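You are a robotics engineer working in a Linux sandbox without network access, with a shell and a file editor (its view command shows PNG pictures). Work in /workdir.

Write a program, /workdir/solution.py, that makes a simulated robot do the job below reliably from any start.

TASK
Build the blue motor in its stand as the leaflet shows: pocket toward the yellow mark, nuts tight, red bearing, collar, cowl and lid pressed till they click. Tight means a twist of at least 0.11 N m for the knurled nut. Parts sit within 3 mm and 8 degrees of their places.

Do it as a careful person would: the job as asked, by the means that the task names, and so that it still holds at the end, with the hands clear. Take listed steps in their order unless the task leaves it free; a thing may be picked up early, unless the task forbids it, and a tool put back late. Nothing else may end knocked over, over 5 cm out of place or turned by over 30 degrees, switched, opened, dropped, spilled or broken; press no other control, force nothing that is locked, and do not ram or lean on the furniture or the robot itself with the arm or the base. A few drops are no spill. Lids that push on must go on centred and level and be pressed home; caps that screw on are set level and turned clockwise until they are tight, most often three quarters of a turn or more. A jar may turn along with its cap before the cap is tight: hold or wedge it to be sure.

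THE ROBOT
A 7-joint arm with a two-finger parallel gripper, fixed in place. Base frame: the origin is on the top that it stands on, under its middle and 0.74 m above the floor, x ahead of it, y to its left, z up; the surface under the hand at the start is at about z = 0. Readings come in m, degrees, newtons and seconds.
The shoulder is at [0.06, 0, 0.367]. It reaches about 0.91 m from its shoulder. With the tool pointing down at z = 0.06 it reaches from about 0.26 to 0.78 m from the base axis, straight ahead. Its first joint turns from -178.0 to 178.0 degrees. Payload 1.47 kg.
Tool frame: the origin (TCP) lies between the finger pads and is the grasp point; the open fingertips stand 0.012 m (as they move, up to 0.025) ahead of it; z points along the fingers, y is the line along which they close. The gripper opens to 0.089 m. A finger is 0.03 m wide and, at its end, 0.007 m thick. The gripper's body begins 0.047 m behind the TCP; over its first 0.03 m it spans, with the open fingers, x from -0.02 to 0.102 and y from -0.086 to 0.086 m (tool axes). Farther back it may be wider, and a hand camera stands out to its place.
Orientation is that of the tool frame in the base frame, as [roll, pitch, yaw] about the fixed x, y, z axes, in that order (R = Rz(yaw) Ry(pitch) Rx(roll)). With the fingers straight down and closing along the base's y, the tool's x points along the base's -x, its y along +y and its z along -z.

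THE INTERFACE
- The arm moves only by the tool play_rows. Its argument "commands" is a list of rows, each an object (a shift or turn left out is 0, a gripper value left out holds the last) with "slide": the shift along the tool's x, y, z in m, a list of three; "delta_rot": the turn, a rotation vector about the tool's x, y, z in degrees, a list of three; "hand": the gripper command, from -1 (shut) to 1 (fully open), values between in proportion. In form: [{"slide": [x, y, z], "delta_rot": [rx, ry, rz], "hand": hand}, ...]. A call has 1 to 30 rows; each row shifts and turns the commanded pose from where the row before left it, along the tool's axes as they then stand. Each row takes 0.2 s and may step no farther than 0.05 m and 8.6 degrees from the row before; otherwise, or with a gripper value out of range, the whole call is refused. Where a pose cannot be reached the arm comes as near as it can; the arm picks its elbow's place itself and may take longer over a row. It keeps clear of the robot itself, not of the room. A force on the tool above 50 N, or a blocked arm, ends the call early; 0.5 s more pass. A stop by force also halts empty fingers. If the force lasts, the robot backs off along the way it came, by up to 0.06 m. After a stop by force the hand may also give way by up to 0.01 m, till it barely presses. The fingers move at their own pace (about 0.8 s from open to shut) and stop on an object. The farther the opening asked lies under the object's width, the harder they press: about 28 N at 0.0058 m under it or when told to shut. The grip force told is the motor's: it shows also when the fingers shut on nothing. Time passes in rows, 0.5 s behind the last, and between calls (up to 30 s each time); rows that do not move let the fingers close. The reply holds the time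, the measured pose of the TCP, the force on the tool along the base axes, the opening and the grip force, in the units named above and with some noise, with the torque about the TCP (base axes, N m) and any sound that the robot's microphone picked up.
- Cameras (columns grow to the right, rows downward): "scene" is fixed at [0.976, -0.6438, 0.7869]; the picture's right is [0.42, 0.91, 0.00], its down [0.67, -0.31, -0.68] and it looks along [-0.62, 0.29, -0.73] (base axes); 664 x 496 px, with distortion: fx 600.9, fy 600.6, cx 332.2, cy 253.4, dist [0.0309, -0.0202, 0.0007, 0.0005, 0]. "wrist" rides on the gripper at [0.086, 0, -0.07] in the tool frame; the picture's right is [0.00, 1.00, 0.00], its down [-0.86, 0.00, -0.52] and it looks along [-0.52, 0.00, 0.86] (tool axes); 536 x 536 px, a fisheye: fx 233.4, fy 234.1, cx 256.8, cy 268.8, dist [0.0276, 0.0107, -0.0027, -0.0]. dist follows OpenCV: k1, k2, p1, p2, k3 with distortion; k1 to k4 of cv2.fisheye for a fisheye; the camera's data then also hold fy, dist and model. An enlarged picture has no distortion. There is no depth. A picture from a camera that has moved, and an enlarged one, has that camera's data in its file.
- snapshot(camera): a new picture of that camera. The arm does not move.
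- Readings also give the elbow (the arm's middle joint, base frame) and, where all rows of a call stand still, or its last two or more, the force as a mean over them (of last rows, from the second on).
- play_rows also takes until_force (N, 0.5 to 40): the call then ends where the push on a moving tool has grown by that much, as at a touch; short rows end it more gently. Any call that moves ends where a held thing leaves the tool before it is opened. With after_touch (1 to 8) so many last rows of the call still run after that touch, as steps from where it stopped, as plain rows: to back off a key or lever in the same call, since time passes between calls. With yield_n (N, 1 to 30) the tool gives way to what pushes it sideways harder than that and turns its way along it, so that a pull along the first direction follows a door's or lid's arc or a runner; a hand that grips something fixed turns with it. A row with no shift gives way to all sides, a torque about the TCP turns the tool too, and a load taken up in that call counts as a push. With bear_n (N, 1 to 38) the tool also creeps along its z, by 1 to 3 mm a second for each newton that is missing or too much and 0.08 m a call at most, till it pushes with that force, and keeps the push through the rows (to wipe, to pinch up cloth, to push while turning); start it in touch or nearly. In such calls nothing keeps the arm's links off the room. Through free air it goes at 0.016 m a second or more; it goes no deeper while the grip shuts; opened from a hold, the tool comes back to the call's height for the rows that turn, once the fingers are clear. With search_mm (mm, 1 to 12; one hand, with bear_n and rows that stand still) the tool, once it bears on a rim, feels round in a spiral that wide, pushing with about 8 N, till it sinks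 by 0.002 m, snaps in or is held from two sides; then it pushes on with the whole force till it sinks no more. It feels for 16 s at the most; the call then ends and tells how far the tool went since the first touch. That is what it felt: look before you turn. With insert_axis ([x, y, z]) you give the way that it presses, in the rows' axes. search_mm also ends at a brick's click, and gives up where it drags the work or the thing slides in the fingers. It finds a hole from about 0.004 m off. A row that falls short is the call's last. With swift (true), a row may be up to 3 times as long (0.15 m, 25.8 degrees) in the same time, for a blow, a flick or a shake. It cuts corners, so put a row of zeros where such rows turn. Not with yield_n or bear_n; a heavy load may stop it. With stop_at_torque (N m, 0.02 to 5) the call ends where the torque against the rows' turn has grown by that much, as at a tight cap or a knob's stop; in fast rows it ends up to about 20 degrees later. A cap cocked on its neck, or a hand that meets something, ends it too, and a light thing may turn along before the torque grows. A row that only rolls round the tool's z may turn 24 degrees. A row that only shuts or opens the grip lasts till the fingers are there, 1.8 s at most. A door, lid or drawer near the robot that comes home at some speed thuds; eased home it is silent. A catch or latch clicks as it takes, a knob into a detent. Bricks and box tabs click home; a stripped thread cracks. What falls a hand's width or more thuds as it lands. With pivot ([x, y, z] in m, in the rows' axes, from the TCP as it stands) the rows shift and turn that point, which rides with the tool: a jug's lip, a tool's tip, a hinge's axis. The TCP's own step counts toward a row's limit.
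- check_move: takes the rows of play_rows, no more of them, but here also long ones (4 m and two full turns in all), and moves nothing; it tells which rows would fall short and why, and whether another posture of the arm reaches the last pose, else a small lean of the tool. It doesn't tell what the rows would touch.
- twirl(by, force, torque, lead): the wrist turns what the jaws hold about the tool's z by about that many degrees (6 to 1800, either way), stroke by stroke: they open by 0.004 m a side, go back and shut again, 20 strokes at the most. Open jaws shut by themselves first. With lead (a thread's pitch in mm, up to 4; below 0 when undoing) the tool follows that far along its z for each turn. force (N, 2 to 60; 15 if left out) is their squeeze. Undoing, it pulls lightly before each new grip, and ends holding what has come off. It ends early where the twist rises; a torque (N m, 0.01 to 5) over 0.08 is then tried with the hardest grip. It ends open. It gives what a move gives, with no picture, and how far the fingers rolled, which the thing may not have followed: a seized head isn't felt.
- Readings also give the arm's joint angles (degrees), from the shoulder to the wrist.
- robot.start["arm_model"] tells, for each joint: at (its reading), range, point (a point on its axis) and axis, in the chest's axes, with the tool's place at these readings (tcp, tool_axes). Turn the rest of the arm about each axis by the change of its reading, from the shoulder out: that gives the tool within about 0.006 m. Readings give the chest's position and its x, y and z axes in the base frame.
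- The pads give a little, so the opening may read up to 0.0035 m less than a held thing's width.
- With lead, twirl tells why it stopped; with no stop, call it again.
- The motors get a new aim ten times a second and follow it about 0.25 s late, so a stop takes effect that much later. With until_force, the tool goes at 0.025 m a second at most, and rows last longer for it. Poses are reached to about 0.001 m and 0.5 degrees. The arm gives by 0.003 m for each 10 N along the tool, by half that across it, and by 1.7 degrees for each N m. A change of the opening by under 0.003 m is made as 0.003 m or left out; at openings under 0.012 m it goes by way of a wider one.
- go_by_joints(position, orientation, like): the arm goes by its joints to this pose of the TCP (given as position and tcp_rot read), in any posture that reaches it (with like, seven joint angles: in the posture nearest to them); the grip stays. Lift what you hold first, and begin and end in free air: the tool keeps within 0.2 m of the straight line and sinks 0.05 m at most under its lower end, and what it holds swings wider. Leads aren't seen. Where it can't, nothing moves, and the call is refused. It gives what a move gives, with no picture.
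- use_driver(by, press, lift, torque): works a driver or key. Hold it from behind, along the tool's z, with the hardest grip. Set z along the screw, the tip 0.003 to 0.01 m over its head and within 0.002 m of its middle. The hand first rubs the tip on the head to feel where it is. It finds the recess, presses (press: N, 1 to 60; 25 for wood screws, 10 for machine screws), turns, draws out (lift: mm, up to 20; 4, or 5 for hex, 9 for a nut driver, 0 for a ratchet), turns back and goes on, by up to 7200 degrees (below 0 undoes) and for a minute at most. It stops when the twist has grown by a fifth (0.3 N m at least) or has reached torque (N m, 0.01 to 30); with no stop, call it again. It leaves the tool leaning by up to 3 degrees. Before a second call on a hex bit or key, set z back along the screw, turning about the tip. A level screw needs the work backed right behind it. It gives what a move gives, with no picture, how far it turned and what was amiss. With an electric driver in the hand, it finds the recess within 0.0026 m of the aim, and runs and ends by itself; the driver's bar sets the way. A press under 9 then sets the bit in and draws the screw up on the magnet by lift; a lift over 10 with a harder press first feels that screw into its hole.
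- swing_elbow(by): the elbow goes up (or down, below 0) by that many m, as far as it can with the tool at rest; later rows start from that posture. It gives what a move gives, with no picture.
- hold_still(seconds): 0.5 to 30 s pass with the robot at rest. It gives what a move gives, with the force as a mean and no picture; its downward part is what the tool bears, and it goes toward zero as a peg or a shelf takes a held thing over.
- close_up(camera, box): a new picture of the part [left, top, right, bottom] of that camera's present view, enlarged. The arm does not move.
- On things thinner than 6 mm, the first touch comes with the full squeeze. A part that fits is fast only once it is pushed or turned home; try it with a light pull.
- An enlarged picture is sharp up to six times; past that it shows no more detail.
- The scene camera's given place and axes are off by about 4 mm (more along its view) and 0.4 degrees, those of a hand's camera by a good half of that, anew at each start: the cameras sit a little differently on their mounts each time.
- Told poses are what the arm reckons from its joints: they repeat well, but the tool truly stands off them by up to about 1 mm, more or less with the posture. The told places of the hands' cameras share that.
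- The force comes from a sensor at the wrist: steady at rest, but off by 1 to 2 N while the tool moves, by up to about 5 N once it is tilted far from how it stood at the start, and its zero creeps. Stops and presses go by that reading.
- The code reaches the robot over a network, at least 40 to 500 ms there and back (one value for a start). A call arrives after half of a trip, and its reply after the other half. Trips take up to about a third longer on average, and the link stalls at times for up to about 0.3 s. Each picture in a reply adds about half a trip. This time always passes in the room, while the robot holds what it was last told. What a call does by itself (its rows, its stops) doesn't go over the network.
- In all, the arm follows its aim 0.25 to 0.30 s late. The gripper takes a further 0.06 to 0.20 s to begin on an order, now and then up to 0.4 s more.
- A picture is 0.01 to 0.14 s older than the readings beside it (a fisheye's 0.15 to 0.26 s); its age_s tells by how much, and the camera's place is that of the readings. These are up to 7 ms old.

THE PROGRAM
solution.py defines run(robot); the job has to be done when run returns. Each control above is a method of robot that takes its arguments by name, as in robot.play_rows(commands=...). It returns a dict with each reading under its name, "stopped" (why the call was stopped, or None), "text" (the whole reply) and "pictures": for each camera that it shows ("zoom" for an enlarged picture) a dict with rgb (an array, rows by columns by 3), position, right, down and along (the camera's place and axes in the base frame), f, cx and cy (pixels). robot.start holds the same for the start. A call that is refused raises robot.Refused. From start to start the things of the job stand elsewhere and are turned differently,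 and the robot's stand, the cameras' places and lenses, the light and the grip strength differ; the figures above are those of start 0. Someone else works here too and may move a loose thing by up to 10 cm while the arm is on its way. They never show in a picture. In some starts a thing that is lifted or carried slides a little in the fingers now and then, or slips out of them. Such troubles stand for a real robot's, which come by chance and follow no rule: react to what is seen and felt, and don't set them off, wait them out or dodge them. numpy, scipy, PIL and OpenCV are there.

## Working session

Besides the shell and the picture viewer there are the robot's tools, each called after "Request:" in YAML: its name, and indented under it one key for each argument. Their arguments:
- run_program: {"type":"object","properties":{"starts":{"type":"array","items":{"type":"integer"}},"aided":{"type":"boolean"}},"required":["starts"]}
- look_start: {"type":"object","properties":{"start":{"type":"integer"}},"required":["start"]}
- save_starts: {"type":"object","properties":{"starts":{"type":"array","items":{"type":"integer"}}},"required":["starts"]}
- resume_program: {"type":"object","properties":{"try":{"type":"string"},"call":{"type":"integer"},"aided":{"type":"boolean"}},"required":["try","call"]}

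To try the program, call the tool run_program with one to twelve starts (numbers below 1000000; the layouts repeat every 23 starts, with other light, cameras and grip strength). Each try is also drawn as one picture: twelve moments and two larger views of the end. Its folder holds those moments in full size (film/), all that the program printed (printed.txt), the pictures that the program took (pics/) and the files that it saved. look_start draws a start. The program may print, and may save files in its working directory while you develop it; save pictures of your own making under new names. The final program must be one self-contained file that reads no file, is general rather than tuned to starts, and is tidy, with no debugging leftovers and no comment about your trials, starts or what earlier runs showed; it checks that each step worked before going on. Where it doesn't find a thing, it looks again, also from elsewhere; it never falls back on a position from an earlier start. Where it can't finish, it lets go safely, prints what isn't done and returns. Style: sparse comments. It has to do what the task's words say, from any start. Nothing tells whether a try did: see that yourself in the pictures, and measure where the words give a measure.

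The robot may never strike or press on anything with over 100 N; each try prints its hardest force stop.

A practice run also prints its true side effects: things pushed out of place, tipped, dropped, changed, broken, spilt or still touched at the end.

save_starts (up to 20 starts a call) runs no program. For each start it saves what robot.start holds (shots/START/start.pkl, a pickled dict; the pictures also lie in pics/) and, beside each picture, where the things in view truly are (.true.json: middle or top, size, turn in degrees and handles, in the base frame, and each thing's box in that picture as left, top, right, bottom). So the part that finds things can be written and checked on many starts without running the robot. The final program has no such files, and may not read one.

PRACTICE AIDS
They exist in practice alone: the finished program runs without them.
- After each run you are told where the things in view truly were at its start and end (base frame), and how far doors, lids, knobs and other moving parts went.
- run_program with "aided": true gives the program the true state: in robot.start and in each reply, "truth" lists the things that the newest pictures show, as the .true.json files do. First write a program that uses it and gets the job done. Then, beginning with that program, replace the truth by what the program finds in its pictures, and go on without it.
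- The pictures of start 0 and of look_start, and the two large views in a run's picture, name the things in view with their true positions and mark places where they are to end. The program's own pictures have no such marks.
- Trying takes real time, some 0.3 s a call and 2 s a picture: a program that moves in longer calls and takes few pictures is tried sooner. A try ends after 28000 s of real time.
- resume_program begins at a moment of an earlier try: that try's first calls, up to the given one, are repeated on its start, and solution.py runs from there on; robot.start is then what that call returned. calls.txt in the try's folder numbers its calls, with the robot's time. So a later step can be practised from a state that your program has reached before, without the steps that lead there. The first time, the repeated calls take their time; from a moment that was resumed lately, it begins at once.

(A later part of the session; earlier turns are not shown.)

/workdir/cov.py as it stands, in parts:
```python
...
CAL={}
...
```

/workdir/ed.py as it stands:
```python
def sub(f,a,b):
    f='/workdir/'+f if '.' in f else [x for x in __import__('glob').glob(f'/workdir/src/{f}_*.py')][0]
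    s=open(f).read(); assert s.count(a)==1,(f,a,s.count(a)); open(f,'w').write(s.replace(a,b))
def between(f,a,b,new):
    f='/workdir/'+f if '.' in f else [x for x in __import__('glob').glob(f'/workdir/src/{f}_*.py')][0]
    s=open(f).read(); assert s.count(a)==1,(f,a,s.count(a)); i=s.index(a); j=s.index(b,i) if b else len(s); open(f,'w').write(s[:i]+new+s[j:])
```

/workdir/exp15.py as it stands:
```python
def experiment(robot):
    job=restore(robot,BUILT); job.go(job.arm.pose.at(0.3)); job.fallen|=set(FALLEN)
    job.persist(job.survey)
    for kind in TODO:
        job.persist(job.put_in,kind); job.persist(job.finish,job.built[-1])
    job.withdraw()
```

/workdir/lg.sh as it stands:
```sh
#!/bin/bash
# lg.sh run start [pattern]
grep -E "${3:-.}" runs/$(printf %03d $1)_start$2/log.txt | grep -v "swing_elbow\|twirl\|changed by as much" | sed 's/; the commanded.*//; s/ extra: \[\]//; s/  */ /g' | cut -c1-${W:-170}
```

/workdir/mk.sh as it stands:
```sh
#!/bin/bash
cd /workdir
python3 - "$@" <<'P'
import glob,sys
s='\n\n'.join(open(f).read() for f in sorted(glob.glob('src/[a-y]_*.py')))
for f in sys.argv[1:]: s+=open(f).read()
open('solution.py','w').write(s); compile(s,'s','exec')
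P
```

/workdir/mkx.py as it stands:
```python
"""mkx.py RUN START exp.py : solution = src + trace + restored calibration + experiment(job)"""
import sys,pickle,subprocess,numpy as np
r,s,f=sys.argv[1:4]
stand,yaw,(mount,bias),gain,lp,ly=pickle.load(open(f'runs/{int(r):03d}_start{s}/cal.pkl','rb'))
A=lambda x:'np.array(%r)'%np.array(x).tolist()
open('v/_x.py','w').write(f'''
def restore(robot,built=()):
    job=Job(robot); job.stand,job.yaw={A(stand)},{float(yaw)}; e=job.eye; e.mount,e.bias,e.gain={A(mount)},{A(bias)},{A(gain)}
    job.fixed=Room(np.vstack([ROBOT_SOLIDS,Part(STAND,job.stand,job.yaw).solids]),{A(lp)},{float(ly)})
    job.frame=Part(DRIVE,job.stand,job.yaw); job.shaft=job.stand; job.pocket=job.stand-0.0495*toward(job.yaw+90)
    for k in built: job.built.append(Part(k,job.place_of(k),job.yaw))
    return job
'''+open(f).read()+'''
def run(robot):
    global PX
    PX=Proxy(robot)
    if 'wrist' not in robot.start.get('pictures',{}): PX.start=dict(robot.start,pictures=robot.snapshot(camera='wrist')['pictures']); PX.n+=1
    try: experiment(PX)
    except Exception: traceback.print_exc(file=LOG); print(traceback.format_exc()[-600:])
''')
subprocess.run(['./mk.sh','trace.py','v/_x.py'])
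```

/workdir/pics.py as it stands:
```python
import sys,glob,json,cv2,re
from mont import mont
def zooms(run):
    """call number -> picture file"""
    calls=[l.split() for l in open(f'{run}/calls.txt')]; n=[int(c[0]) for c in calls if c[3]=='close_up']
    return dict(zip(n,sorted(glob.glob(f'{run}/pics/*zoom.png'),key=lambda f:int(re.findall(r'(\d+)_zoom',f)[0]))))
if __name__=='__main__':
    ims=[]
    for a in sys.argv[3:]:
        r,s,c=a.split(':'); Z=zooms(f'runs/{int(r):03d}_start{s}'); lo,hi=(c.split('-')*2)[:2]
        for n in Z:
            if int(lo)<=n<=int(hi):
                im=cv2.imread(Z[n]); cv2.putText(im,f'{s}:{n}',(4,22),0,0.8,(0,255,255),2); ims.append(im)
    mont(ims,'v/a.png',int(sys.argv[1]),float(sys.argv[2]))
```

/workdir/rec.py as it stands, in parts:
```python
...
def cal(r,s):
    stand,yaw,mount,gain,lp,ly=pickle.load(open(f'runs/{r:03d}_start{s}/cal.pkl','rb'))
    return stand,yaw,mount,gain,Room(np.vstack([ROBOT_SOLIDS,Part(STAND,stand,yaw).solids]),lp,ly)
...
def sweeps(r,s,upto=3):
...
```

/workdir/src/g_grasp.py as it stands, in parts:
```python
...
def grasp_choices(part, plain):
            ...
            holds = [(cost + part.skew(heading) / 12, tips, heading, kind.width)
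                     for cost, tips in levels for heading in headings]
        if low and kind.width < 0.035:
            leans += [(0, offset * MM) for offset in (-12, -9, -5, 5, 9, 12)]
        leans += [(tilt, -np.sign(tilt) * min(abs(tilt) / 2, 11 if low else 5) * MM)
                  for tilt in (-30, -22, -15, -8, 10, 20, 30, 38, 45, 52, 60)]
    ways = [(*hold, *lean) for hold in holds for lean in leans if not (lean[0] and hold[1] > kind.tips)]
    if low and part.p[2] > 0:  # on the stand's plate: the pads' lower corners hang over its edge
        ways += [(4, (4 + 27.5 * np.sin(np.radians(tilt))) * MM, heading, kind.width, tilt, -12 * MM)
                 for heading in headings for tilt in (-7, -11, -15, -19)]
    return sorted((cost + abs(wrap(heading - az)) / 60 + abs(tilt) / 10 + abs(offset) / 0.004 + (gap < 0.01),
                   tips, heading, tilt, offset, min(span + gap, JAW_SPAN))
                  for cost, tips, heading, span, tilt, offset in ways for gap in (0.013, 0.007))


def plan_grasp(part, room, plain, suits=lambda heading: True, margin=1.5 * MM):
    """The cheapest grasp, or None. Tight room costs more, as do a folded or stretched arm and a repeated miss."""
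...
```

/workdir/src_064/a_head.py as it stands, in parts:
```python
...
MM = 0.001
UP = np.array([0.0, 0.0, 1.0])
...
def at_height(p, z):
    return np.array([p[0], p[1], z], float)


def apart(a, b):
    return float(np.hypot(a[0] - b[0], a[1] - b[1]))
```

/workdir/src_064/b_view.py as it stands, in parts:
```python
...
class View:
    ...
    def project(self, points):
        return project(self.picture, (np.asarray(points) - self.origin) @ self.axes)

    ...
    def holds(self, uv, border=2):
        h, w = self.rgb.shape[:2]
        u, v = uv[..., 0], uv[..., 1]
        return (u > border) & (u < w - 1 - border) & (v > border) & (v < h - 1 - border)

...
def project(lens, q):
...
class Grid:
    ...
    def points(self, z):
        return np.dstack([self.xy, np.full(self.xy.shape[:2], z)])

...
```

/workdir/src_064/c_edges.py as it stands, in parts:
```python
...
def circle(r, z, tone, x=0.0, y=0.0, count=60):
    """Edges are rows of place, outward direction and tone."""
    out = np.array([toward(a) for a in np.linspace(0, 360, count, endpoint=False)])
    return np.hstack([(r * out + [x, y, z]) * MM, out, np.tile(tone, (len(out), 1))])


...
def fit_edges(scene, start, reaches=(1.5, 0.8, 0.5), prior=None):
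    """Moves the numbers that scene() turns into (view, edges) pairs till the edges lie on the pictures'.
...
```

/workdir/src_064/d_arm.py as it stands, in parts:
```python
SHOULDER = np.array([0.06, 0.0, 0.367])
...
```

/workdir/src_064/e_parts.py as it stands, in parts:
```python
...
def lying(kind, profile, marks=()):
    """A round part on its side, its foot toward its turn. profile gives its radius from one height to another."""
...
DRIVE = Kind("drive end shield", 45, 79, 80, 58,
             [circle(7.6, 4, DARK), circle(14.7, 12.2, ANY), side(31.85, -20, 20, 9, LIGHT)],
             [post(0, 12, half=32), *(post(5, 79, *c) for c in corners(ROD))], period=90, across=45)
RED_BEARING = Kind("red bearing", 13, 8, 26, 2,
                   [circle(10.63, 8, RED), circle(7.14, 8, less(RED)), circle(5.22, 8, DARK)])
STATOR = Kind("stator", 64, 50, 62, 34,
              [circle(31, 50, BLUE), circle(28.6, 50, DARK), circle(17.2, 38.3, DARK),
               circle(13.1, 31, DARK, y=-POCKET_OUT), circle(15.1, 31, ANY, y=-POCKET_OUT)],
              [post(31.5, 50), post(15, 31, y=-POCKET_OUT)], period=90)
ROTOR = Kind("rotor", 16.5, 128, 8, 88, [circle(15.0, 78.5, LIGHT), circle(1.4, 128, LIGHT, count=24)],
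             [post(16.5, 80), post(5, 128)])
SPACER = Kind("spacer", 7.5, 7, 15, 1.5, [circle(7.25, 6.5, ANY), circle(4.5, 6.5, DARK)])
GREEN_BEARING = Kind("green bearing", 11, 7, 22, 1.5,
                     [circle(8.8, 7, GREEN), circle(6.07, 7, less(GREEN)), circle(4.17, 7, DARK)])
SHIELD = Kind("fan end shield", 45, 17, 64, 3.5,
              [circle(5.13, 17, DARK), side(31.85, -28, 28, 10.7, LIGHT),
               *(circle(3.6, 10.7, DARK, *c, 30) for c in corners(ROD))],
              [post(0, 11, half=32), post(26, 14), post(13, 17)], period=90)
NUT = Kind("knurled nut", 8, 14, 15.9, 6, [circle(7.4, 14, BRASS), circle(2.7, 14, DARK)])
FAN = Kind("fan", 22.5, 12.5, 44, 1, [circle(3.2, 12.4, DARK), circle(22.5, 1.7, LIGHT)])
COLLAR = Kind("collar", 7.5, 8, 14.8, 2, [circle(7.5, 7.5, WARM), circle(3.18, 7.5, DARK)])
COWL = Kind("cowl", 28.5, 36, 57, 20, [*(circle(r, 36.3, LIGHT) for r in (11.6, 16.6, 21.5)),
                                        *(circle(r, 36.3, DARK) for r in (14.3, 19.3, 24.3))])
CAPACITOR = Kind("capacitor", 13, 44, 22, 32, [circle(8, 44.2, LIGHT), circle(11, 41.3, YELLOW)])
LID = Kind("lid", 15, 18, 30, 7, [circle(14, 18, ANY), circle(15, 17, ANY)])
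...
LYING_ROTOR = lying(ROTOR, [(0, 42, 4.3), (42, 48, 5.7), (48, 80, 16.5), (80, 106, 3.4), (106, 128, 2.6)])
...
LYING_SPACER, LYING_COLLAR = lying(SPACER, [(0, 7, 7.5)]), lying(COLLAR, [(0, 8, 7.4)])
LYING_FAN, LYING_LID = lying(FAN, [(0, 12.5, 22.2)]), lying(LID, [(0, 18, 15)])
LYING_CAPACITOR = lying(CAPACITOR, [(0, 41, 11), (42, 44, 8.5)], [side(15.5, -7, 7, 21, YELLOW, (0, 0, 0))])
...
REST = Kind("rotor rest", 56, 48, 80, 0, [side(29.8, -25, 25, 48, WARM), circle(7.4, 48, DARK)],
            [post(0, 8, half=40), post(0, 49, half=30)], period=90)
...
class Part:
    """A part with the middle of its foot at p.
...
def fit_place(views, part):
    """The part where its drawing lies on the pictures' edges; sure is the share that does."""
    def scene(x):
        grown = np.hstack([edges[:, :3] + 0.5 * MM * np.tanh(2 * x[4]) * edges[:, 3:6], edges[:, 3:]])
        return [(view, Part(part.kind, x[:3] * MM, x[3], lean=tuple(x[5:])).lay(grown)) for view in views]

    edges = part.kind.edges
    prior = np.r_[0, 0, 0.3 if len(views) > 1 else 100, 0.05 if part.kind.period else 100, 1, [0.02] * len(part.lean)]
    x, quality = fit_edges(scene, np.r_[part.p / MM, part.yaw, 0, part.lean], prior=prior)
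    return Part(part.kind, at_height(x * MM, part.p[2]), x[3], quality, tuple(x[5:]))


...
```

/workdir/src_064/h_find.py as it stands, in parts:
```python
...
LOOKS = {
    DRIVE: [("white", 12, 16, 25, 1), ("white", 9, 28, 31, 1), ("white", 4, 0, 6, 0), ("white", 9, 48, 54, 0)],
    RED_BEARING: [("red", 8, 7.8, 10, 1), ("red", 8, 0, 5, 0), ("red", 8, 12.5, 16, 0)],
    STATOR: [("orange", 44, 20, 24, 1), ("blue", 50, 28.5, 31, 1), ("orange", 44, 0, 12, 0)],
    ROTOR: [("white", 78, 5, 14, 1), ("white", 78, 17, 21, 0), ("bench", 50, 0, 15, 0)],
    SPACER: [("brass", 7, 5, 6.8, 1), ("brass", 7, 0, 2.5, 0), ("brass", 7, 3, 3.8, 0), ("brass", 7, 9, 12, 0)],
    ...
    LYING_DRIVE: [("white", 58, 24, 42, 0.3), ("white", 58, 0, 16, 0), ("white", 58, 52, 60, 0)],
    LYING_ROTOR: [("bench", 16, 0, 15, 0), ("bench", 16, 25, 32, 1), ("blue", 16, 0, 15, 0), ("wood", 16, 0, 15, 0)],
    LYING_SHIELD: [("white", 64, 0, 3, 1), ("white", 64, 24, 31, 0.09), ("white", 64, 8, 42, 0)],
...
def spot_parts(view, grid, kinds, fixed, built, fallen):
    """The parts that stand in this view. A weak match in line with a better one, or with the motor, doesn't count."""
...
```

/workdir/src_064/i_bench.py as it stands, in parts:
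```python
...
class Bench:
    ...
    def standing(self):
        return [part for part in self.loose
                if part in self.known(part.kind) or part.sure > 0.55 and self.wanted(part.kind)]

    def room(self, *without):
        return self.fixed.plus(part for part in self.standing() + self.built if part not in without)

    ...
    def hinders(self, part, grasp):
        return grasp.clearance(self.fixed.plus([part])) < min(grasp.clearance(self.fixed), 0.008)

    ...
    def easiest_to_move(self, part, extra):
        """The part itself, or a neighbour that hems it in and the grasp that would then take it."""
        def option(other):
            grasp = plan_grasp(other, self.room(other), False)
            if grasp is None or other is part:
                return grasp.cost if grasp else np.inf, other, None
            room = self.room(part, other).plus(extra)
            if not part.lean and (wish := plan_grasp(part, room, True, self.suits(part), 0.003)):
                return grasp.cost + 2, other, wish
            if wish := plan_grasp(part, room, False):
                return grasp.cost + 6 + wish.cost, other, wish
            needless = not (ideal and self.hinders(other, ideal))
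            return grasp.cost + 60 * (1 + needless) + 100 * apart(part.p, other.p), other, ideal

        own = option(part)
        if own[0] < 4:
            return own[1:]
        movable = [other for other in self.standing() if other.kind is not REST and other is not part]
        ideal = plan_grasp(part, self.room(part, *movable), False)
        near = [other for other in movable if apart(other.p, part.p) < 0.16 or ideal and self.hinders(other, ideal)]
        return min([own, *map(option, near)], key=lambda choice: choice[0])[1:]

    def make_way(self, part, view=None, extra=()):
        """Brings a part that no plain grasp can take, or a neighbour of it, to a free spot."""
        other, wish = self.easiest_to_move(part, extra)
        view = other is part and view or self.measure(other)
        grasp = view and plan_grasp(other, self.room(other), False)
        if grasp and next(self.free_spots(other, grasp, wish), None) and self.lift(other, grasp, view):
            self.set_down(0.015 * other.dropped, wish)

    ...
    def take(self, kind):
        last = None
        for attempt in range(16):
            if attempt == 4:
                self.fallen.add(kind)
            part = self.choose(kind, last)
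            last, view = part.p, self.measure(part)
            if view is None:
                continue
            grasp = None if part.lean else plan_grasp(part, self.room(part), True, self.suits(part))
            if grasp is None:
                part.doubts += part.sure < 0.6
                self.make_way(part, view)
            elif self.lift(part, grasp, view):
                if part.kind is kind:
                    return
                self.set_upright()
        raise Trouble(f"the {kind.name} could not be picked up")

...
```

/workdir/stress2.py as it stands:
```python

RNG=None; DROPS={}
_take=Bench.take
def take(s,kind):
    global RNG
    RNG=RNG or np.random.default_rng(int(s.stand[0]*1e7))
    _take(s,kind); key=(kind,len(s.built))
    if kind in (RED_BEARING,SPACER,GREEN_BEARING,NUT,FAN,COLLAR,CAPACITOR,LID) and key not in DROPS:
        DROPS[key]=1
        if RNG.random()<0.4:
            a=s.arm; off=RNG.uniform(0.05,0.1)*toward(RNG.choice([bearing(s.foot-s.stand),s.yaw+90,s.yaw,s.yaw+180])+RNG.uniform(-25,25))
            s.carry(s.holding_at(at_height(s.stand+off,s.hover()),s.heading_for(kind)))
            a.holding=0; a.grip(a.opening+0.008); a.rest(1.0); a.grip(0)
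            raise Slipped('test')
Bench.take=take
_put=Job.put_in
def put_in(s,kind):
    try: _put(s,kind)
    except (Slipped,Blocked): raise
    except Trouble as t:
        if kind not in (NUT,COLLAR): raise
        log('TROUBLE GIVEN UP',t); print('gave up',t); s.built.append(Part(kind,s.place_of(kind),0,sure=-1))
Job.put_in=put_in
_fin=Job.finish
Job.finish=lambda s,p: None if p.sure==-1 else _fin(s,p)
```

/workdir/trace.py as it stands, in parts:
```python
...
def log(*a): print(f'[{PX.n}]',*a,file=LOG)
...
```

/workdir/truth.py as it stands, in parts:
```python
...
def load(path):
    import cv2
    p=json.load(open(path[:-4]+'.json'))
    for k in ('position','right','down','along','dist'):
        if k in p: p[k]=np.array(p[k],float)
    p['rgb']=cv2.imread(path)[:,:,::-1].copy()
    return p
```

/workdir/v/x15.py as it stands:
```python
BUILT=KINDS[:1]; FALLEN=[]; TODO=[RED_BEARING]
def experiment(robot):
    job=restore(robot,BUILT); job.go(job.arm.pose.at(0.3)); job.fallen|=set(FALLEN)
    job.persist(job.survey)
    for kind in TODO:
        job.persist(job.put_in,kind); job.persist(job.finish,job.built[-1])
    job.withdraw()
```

```bash
cd /workdir && cat > v/e1.py <<'E'
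from ed import *
sub('g','''        ways += [(4, (4 + 27.5 * np.sin(np.radians(tilt))) * MM, heading, kind.width, tilt, -12 * MM)
                 for heading in headings for tilt in (-7, -11, -15, -19)]
''','''        level = min(kind.height - 3 * MM, 6 * MM)
        ways += [(4, level + 27.5 * MM * np.sin(np.radians(tilt)), heading, kind.width, tilt, -12 * MM)
                 for heading in headings for tilt in (-7, -11, -15, -19)]
''')
sub('i','''        return min([own, *map(option, near)], key''','''        return min([own, *map(option, near if ideal else [])], key''')
between('i','''            needless = not (ideal''','''    def make_way(''','''            return grasp.cost + (60 if self.hinders(other, ideal) else 120) + 100 * apart(part.p, other.p), other, ideal

        own = option(part)
        movable = [other for other in self.standing() if other.kind is not REST and other is not part]
        ideal = own[0] >= 4 and plan_grasp(part, self.room(part, *movable), False)
        near = [other for other in movable if ideal and (apart(other.p, part.p) < 0.16 or self.hinders(other, ideal))]
        return min([own, *map(option, near)], key=lambda choice: choice[0])[1:]

''')
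sub('e','''LYING_FAN, LYING_LID =''','''LYING_RED, LYING_GREEN = lying(RED_BEARING, [(0, 8, 13)]), lying(GREEN_BEARING, [(0, 7, 11)])
LYING_FAN, LYING_LID =''')
sub('h','''    LYING_ROTOR: [''','''    LYING_RED: [("white", 25, 0, 3, 1), ("white", 23, 6, 10, 0.2), ("white", 13, 16, 20, 0)],
    LYING_GREEN: [("white", 21, 0, 3, 1), ("white", 19, 5, 9, 0.2), ("white", 11, 14, 18, 0)],
    LYING_ROTOR: [''')
E
PYTHONPATH=. python3 v/e1.py; cat > v/t.py <<'E'
from rec import *
for s,p in ((710,[0.386,-0.033]),(713,[0.389,-0.119]),(714,[0.433,0.149])):
    stand,yaw,_,_,fixed=cal(65,s); built=[Part(DRIVE,at_height(stand,0.04),yaw)]
    n=sum('] sweep' in l for l in open(f'runs/065_start{s}/log.txt'))
    for k,(v,g) in enumerate(sweeps(65,s,n)):
        if k<n-11 or k>n-6: continue
        F=spot_parts(v,g,[k for k in LOOKS if not k.upright and k is not DRIVE]+[LYING_RED],fixed.under_base,built,{RED_BEARING})
        print(s,k,bool(v.holds(v.project(np.array([[*p,0.02]])),8)[0]) and apart(p,g.points(0).mean((0,1)))<0.15,[(round(apart(f.p,p)*1000,1),round(f.sure,2),round(f.yaw%180)) for f in F if f.kind is LYING_RED],[(f.kind.name,round(f.sure,2)) for f in F if f.kind is not LYING_RED and apart(f.p,p)<0.015])
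E
PYTHONPATH=.:$PYTHONPATH python3 v/t.py | sed 's/np.float64//g'
```

```text
710 13 False [] []
710 14 False [(2.4, (0.62), 173), (301.0, (0.5), 35), (263.5, (0.33), 89)] []
710 15 False [(4.2, (0.44), 170), (167.3, (0.32), 83)] []
710 16 False [] []
710 17 False [(2.3, (0.74), 178)] []
710 18 False [(331.5, (0.51), 166), (335.7, (0.48), 166), (346.2, (0.43), 76), (4.6, (0.35), 7)] []
713 13 False [(519.2, (0.67), 180), (266424.1, (0.66), 0), (483.8, (0.63), 180), (560.0, (0.61), 0), (498.7, (0.36), 0)] []
713 14 False [] []
713 15 True [(972.7, (0.65), 87), (1.4, (0.59), 90)] []
713 16 False [] []
713 17 False [] []
713 18 False [] []
714 14 False [] []
714 15 False [] []
714 16 False [] []
714 17 False [] []
714 18 False [(1.4, (0.76), 13)] []
714 19 True [(4.7, (0.38), 12), (137.8, (0.36), 137)] []
```

```bash
cd /workdir && cat > v/t.py <<'E'
from rec import *
ims=[]
for s,p,ks in ((710,[0.386,-0.033],(14,18)),(713,[0.389,-0.119],(13,15))):
    stand,yaw,_,_,fixed=cal(65,s); built=[Part(DRIVE,at_height(stand,0.04),yaw)]
    n=sum('] sweep' in l for l in open(f'runs/065_start{s}/log.txt'))
    for k,(v,g) in enumerate(sweeps(65,s,n)):
        if k not in ks: continue
        F=spot_parts(v,g,[k for k in LOOKS if not k.upright and k is not DRIVE]+[LYING_RED],fixed.under_base,built,{RED_BEARING})
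        im=np.ascontiguousarray(np.clip(v.rgb,0,255).astype(np.uint8))
        for f in F:
            if f.kind is LYING_RED:
                uv=v.project(f.p[None]+0.013*UP)[0]; print(s,k,f.p.round(3),round(f.sure,2))
                if np.abs(uv).max()<1e4: cv2.circle(im,tuple(int(x) for x in uv),25,(255,0,255),2)
        ims.append(cv2.resize(im,(500,500)))
cv2.imwrite('v/a.png',np.hstack(ims)[...,::-1])
E
PYTHONPATH=.:$PYTHONPATH python3 v/t.py; cat src/c_edges.py
```

```text
710 14 [ 0.384 -0.034  0.   ] 0.62
710 14 [0.24  0.23  0.006] 0.5
710 14 [0.325 0.223 0.   ] 0.33
710 18 [ 0.704 -0.128  0.   ] 0.51
710 18 [ 0.695 -0.165  0.   ] 0.48
710 18 [ 0.701 -0.176  0.   ] 0.43
710 18 [ 0.39  -0.035  0.   ] 0.35
713 13 [ 0.873 -0.307  0.   ] 0.67
713 13 [   1.4   -266.541    0.   ] 0.66
713 13 [ 0.873 -0.132  0.   ] 0.63
713 13 [ 0.873 -0.401  0.   ] 0.61
713 13 [ 0.872 -0.241  0.   ] 0.36
713 15 [ 1.36  -0.056  0.   ] 0.65
713 15 [ 0.39  -0.119  0.   ] 0.59
# How the colour inside an edge differs from that outside; ANY takes each kind of change.
ANY = (0.0, 0.0, 0.0)
LIGHT, DARK = (0.58, 0.58, 0.58), (-0.58, -0.58, -0.58)
RED, GREEN, BLUE = (0.82, -0.41, -0.41), (-0.82, 0.41, -0.41), (-0.71, 0.0, 0.71)
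YELLOW, BRASS, WARM = (0.6, 0.45, -0.66), (0.75, 0.6, -0.2), (0.9, 0.3, -0.3)
NOT_GREEN = (1.6, -1.5, 0.0)


def less(tone):
    return tuple(-c for c in tone)


def circle(r, z, tone, x=0.0, y=0.0, count=60):
    """Edges are rows of place, outward direction and tone."""
    out = np.array([toward(a) for a in np.linspace(0, 360, count, endpoint=False)])
    return np.hstack([(r * out + [x, y, z]) * MM, out, np.tile(tone, (len(out), 1))])


def side(x, y0, y1, z, tone, turns=(0, 90, 180, 270)):
    y = np.linspace(y0, y1, int(abs(y1 - y0) / 2) + 2)
    return np.array([[*turn("z", a) @ [x * MM, v * MM, z * MM], *toward(a), *tone] for a in turns for v in y])


def corners(offset):
    return [(offset, offset), (-offset, offset), (-offset, -offset), (offset, -offset)]


def placed(edges, p, axes):
    return np.hstack([edges[:, :3] @ axes.T + p, edges[:, 3:6] @ axes.T, edges[:, 6:]])


def contrast(change, tone):
    signed = (change * tone).sum(-1)
    return np.where(np.any(tone != 0, -1), signed, np.linalg.norm(change, axis=-1))


def edge_strength(view, edges, gap=0.5 * MM):
    inner, outer = (view.project(edges[..., :3] + s * gap * edges[..., 3:6]) for s in (-1, 1))
    change = contrast(view.sample(inner) - view.sample(outer), edges[..., 6:])
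    return (np.tanh(change / 30) * view.holds(inner)).mean(-1)


def find_edges(view, edges, reach):
    """For each edge point: the picture's edge next to it, its normal per mm, and whether there is one."""
    p, out = edges[:, :3], edges[:, 3:6]
    uv = view.project(p)
    along = view.project(p + MM * np.cross(UP, out)) - uv
    along /= np.linalg.norm(along, axis=1, keepdims=True) + 1e-9
    normal = along[:, ::-1] * [1, -1]
    per_mm = ((view.project(p + MM * out) - uv) * normal).sum(1, keepdims=True)
    normal *= np.sign(per_mm)
    per_mm = np.abs(per_mm) + 1e-9
    half = max(2.5, reach / MM * np.median(per_mm))
    s = np.arange(-int(2 * half) - 6, int(2 * half) + 7) / 2
    lines = uv[:, None] + s[:, None] * normal[:, None]
    profile = sum(view.sample(lines + k * along[:, None]) for k in (-2, 0, 2)) / 3
    profile = cv2.GaussianBlur(profile, (7, 1), 1.5)
    change = contrast(profile[:, :-4] - profile[:, 4:], edges[:, None, 6:])
    s = s[2:-2]
    crest = (change[:, 1:-1] >= change[:, :-2]) & (change[:, 1:-1] > change[:, 2:]) & (np.abs(s[1:-1]) <= half)
    merit = crest * np.sqrt(np.maximum(change[:, 1:-1], 0)) * np.exp(-0.5 * (s[1:-1] / half) ** 2)
    i, rows = merit.argmax(1) + 1, np.arange(len(p))
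    a, b, c = change[rows, i - 1], change[rows, i], change[rows, i + 1]
    offset = s[i] + 0.25 * (a - c) / np.minimum(a - 2 * b + c, -1e-6)
    good = (merit.max(1) > 0) & (b > 5) & view.holds(uv, half + 3)
    return uv + offset[:, None] * normal, normal / per_mm, good


def fit_edges(scene, start, reaches=(1.5, 0.8, 0.5), prior=None):
    """Moves the numbers that scene() turns into (view, edges) pairs till the edges lie on the pictures'.

    Gives the numbers and the share of edge points that were found in place.
    """
    x = np.array(start, float)
    for reach in reaches:
        found = [find_edges(view, edges, reach * MM) for view, edges in scene(x)]

        def misses(x):
            return np.concatenate([(((view.project(edges[:, :3]) - uv) * normal).sum(1))[good]
                                   for (view, edges), (uv, normal, good) in zip(scene(x), found)])

        if len(misses(x)) < 8:
            return x, 0.0
        held = (lambda x: (x - start) * prior) if prior is not None else (lambda x: [])
        x = least_squares(lambda x: np.r_[misses(x), held(x)], x, loss="cauchy", f_scale=0.2 * reach,
                          x_scale="jac", max_nfev=15).x
    return x, float((np.abs(misses(x)) < 0.35).sum() / sum(len(good) for _, _, good in found))
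```

View /workdir/v/a.png

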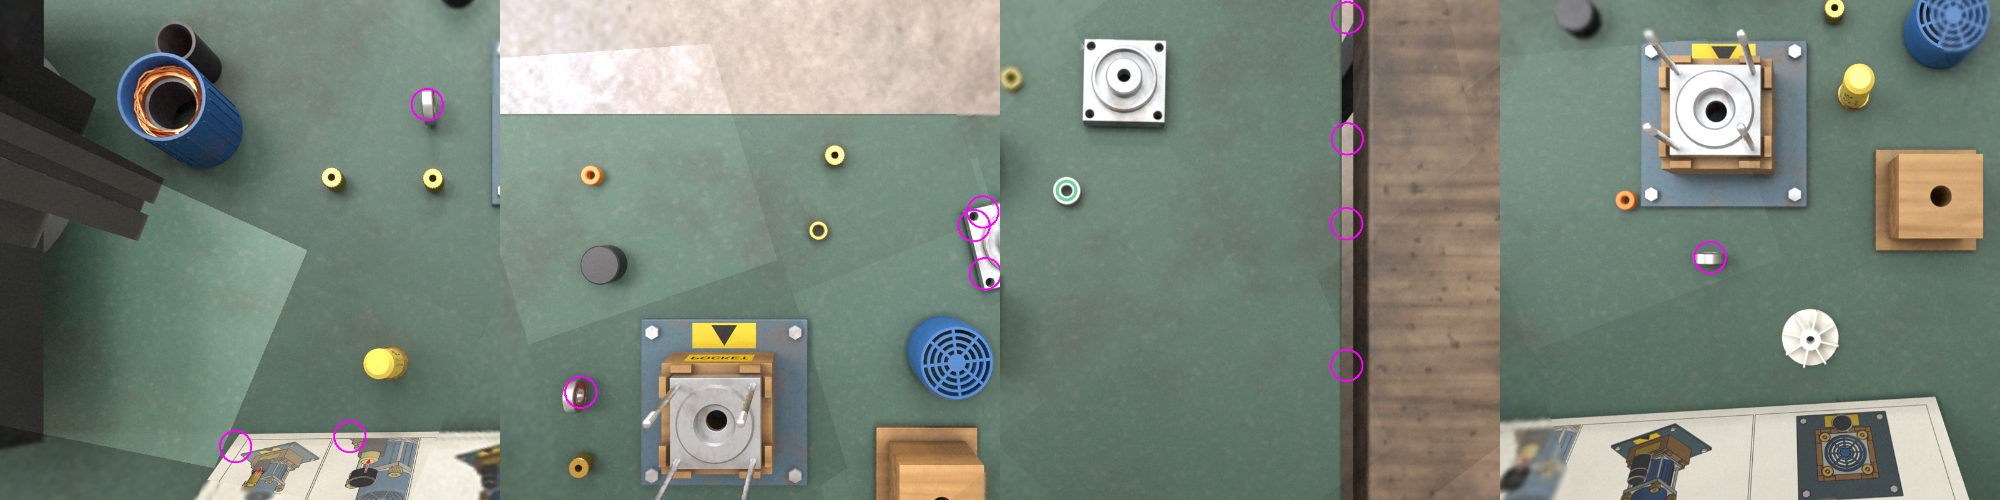

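```bash
cd /workdir && cat > v/e1.py <<'E'
from ed import *
sub('e','''    prior = np.r_[0, 0, 0.3 if len(views) > 1 else 100, 0.05 if part.kind.period else 100, 1, [0.02] * len(part.lean)]
    x, quality = fit_edges(scene, np.r_[part.p / MM, part.yaw, 0, part.lean], prior=prior)
''','''    prior = [0.02, 0.02, 0.3 if len(views) > 1 else 100, 0.05 if part.kind.period else 100, 1] + [0.02] * len(part.lean)
    x, quality = fit_edges(scene, np.r_[part.p / MM, part.yaw, 0, part.lean], prior=prior)
''')
sub('i','part.doubts += part.sure < 0.6\n','part.doubts += part.sure < (0.75 if part.kind.upright else 0.6)\n')
E
PYTHONPATH=. python3 v/e1.py; cat > plans.py <<'E'
"""every part of every layout gets some grasp when alone; and count plain ones"""
from rec import *
from cov import CAL
import json,collections
TR={'drive end shield':DRIVE,'blue motor stator':STATOR,'cage rotor':ROTOR,'bearing spacer':SPACER,'green sealed bearing':GREEN_BEARING,'fan end shield':SHIELD,'cooling fan':FAN,'little yellow capacitor':CAPACITOR,'red sealed bearing':RED_BEARING,'knurled nut':NUT,'fan collar':COLLAR,'blue fan cowl':COWL,'pocket lid':LID}
C=collections.Counter()
for L,(r,s) in sorted(CAL.items()):
    stand,yaw,_,_,fixed=cal(r,s); T={}
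    for f in glob.glob(f'shots/{L}/pics/*scene*.true.json'):
        J=json.load(open(f)); J=J if isinstance(J,list) else J.get('things',J)
        for t in J:
            if t['name'] in TR: T[tuple(t['centre'])]=Part(TR[t['name']],at_height(t['centre'],0),t['yaw'])
    for p in T.values():
        g=plan_grasp(p,fixed,True); C['plain' if g else 'other']+=1
        if not g and not plan_grasp(p,fixed,False): print(L,p.kind.name,p.p,apart(p.p,SHOULDER))
print(C)
E
python3 plans.py; sed -i 's/if RNG.random()<0.4:/if RNG.random()<0.3:/; s/RNG.uniform(0.05,0.1)/RNG.uniform(0.055,0.11)/' stress2.py; ./mk.sh trace.py stress2.py
```

```text
Counter({'plain': 284, 'other': 84})
```

```bash
cd /workdir && grep -n "after" runs/065_start714/log.txt | cut -c1-60; (echo "BUILT=KINDS[:1]; FALLEN=[RED_BEARING]; TODO=[RED_BEARING]"; cat exp15.py) > v/x15.py; python3 mkx.py 65 714 v/x15.py
```

```text
25:[136] after TRUE [-61.1 208.6  40. ] z[0.0, 0.079] tilt0 
40:[202] after TRUE [-88.4 -75.6  13. ] z[-0.004, 0.03] tilt
```

Request:
resume_program:
  try: "065_start714"
  call: 300
  aided: true

```text
start 714: the program ran to its end; ended at 522 s after 154 calls; force stops 0; side effects: none; picture: runs/066_start714/film.png
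truly, at the start (base frame, m): drive end shield middle [0.248, 0.329, 0.04], turned -115.0 degrees; blue motor stator middle [0.382, -0.002, 0.025], turned -70.0 degrees; cage rotor middle [0.535, 0.299, 0.064], turned -135.0 degrees; bearing spacer middle [0.415, 0.51, 0.004], turned 18.0 degrees; green sealed bearing middle [0.586, 0.249, 0.004], turned 111.0 degrees; fan end shield middle [0.674, 0.287, 0.009], turned 154.0 degrees; cooling fan middle [0.639, 0.411, 0.006], turned 28.0 degrees; little yellow capacitor middle [0.299, 0.231, 0.022], turned -153.0 degrees; red sealed bearing middle [0.474, 0.079, 0.004], turned 107.0 degrees; knurled nut middle [0.399, 0.182, 0.007], turned -144.0 degrees; knurled nut middle [0.419, 0.132, 0.007], turned 115.0 degrees; knurled nut middle [0.553, 0.148, 0.007], turned 109.0 degrees; knurled nut middle [0.596, 0.374, 0.007], turned -155.0 degrees; fan collar middle [0.489, 0.197, 0.004], turned 4.0 degrees; blue fan cowl middle [0.749, 0.368, 0.018], turned 97.0 degrees; pocket lid middle [0.421, 0.394, 0.009], turned 56.0 degrees
truly, at the end (base frame, m): drive end shield middle [0.442, 0.265, 0.08], turned -135.0 degrees; blue motor stator middle [0.382, -0.002, 0.025], turned -70.0 degrees; cage rotor middle [0.535, 0.299, 0.064], turned -135.0 degrees; bearing spacer middle [0.415, 0.51, 0.004], turned 18.0 degrees; green sealed bearing middle [0.586, 0.249, 0.004], turned 111.0 degrees; fan end shield middle [0.674, 0.287, 0.009], turned 154.0 degrees; cooling fan middle [0.639, 0.411, 0.006], turned 28.0 degrees; little yellow capacitor middle [0.299, 0.231, 0.022], turned -153.0 degrees; red sealed bearing middle [0.442, 0.265, 0.048], turned 117.0 degrees; knurled nut middle [0.368, 0.17, 0.007], turned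 -143.0 degrees; knurled nut middle [0.389, 0.106, 0.007], turned 114.0 degrees; knurled nut middle [0.553, 0.148, 0.007], turned 109.0 degrees; knurled nut middle [0.596, 0.374, 0.007], turned -155.0 degrees; fan collar middle [0.496, 0.149, 0.004], turned -1.0 degrees; blue fan cowl middle [0.749, 0.368, 0.018], turned 97.0 degrees; pocket lid middle [0.421, 0.394, 0.009], turned 56.0 degrees
```

```bash
cd /workdir && W=150 ./lg.sh 66 714 "measure|lift|set_down|TROUBLE|DONE|\*" | head -24
```

```text
[34] measure red bearing LYING 13 [-89.5 -76.8 0. ] 0.76 TRUE [-88.4 -75.6 13. ] z[-0.004, 0.03] tilt90 yaw104.0 extra: [('red b', 0.37, [221.0, -30.0
[39] measure knurled nut [-110.6 -80.3 0. ] 1.00 TRUE [-110.4 -80.5 7. ] z[0.0, 0.014] tilt0 yaw116.0 extra: [('red b', 0.37, [221.0, -30.0])]
[48] lift knurled nut [-110.6 -80.2 0. ] cost 2.6 tilt 0 roll 10 w 15.9 [ 9. -0. 26.] 
[53] set_down [-150. -75. 0.]
[58] measure red bearing LYING 14 [-89.3 -76.5 0. ] 0.76 TRUE [-88.4 -75.6 13. ] z[-0.004, 0.03] tilt90 yaw104.0 extra: [('red b', 0.37, [221.0, -30.0
[67] lift red bearing [-89.3 -76.5 0. ] cost 4.6 tilt 30 roll -8 w 25.9 [-6.2 -0. 30.3] 
[80] set_down [ -74.3 -180.1 0. ]
[87] measure red bearing LYING 183 [ -74.9 -181.1 0. ] 1.00 TRUE [ -75.2 -182.4 13. ] z[-0.002, 0.028] tilt90 yaw93.0 extra: [('red b', 0.37, [221.0, 
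[99] lift red bearing [ -74.9 -181.1 0. ] cost 3.1 tilt -30 roll -7 w 25.7 [ 6.2 -0. 30.6] 
[107] set_down [ -90.1 -164.5 0. ]
[115] measure red bearing [ -90.3 -164.6 0. ] 1.00 TRUE [ -90. -164.7 4. ] z[0.0, 0.008] tilt0 yaw82.0 extra: [('red b', 0.31, [-17.0, -230.0]), ('red
[125] lift red bearing [ -90.3 -164.6 0. ] cost 0.0 tilt 0 roll 0 w 25.9 [ 0.6 -0. 26.7] 
[148] * play_rows {'bear_n': 25, 'yield_n': 8} mean force: [-6.05, -4.93, 24.2] | heard: snap
[153] DONE red bearing t 521 shaft [0. 0. 0.]
```

```bash
cd /workdir && rm -rf src_064 && cp -r src src_067 && ./mk.sh trace.py
```

```text
(no output)
```

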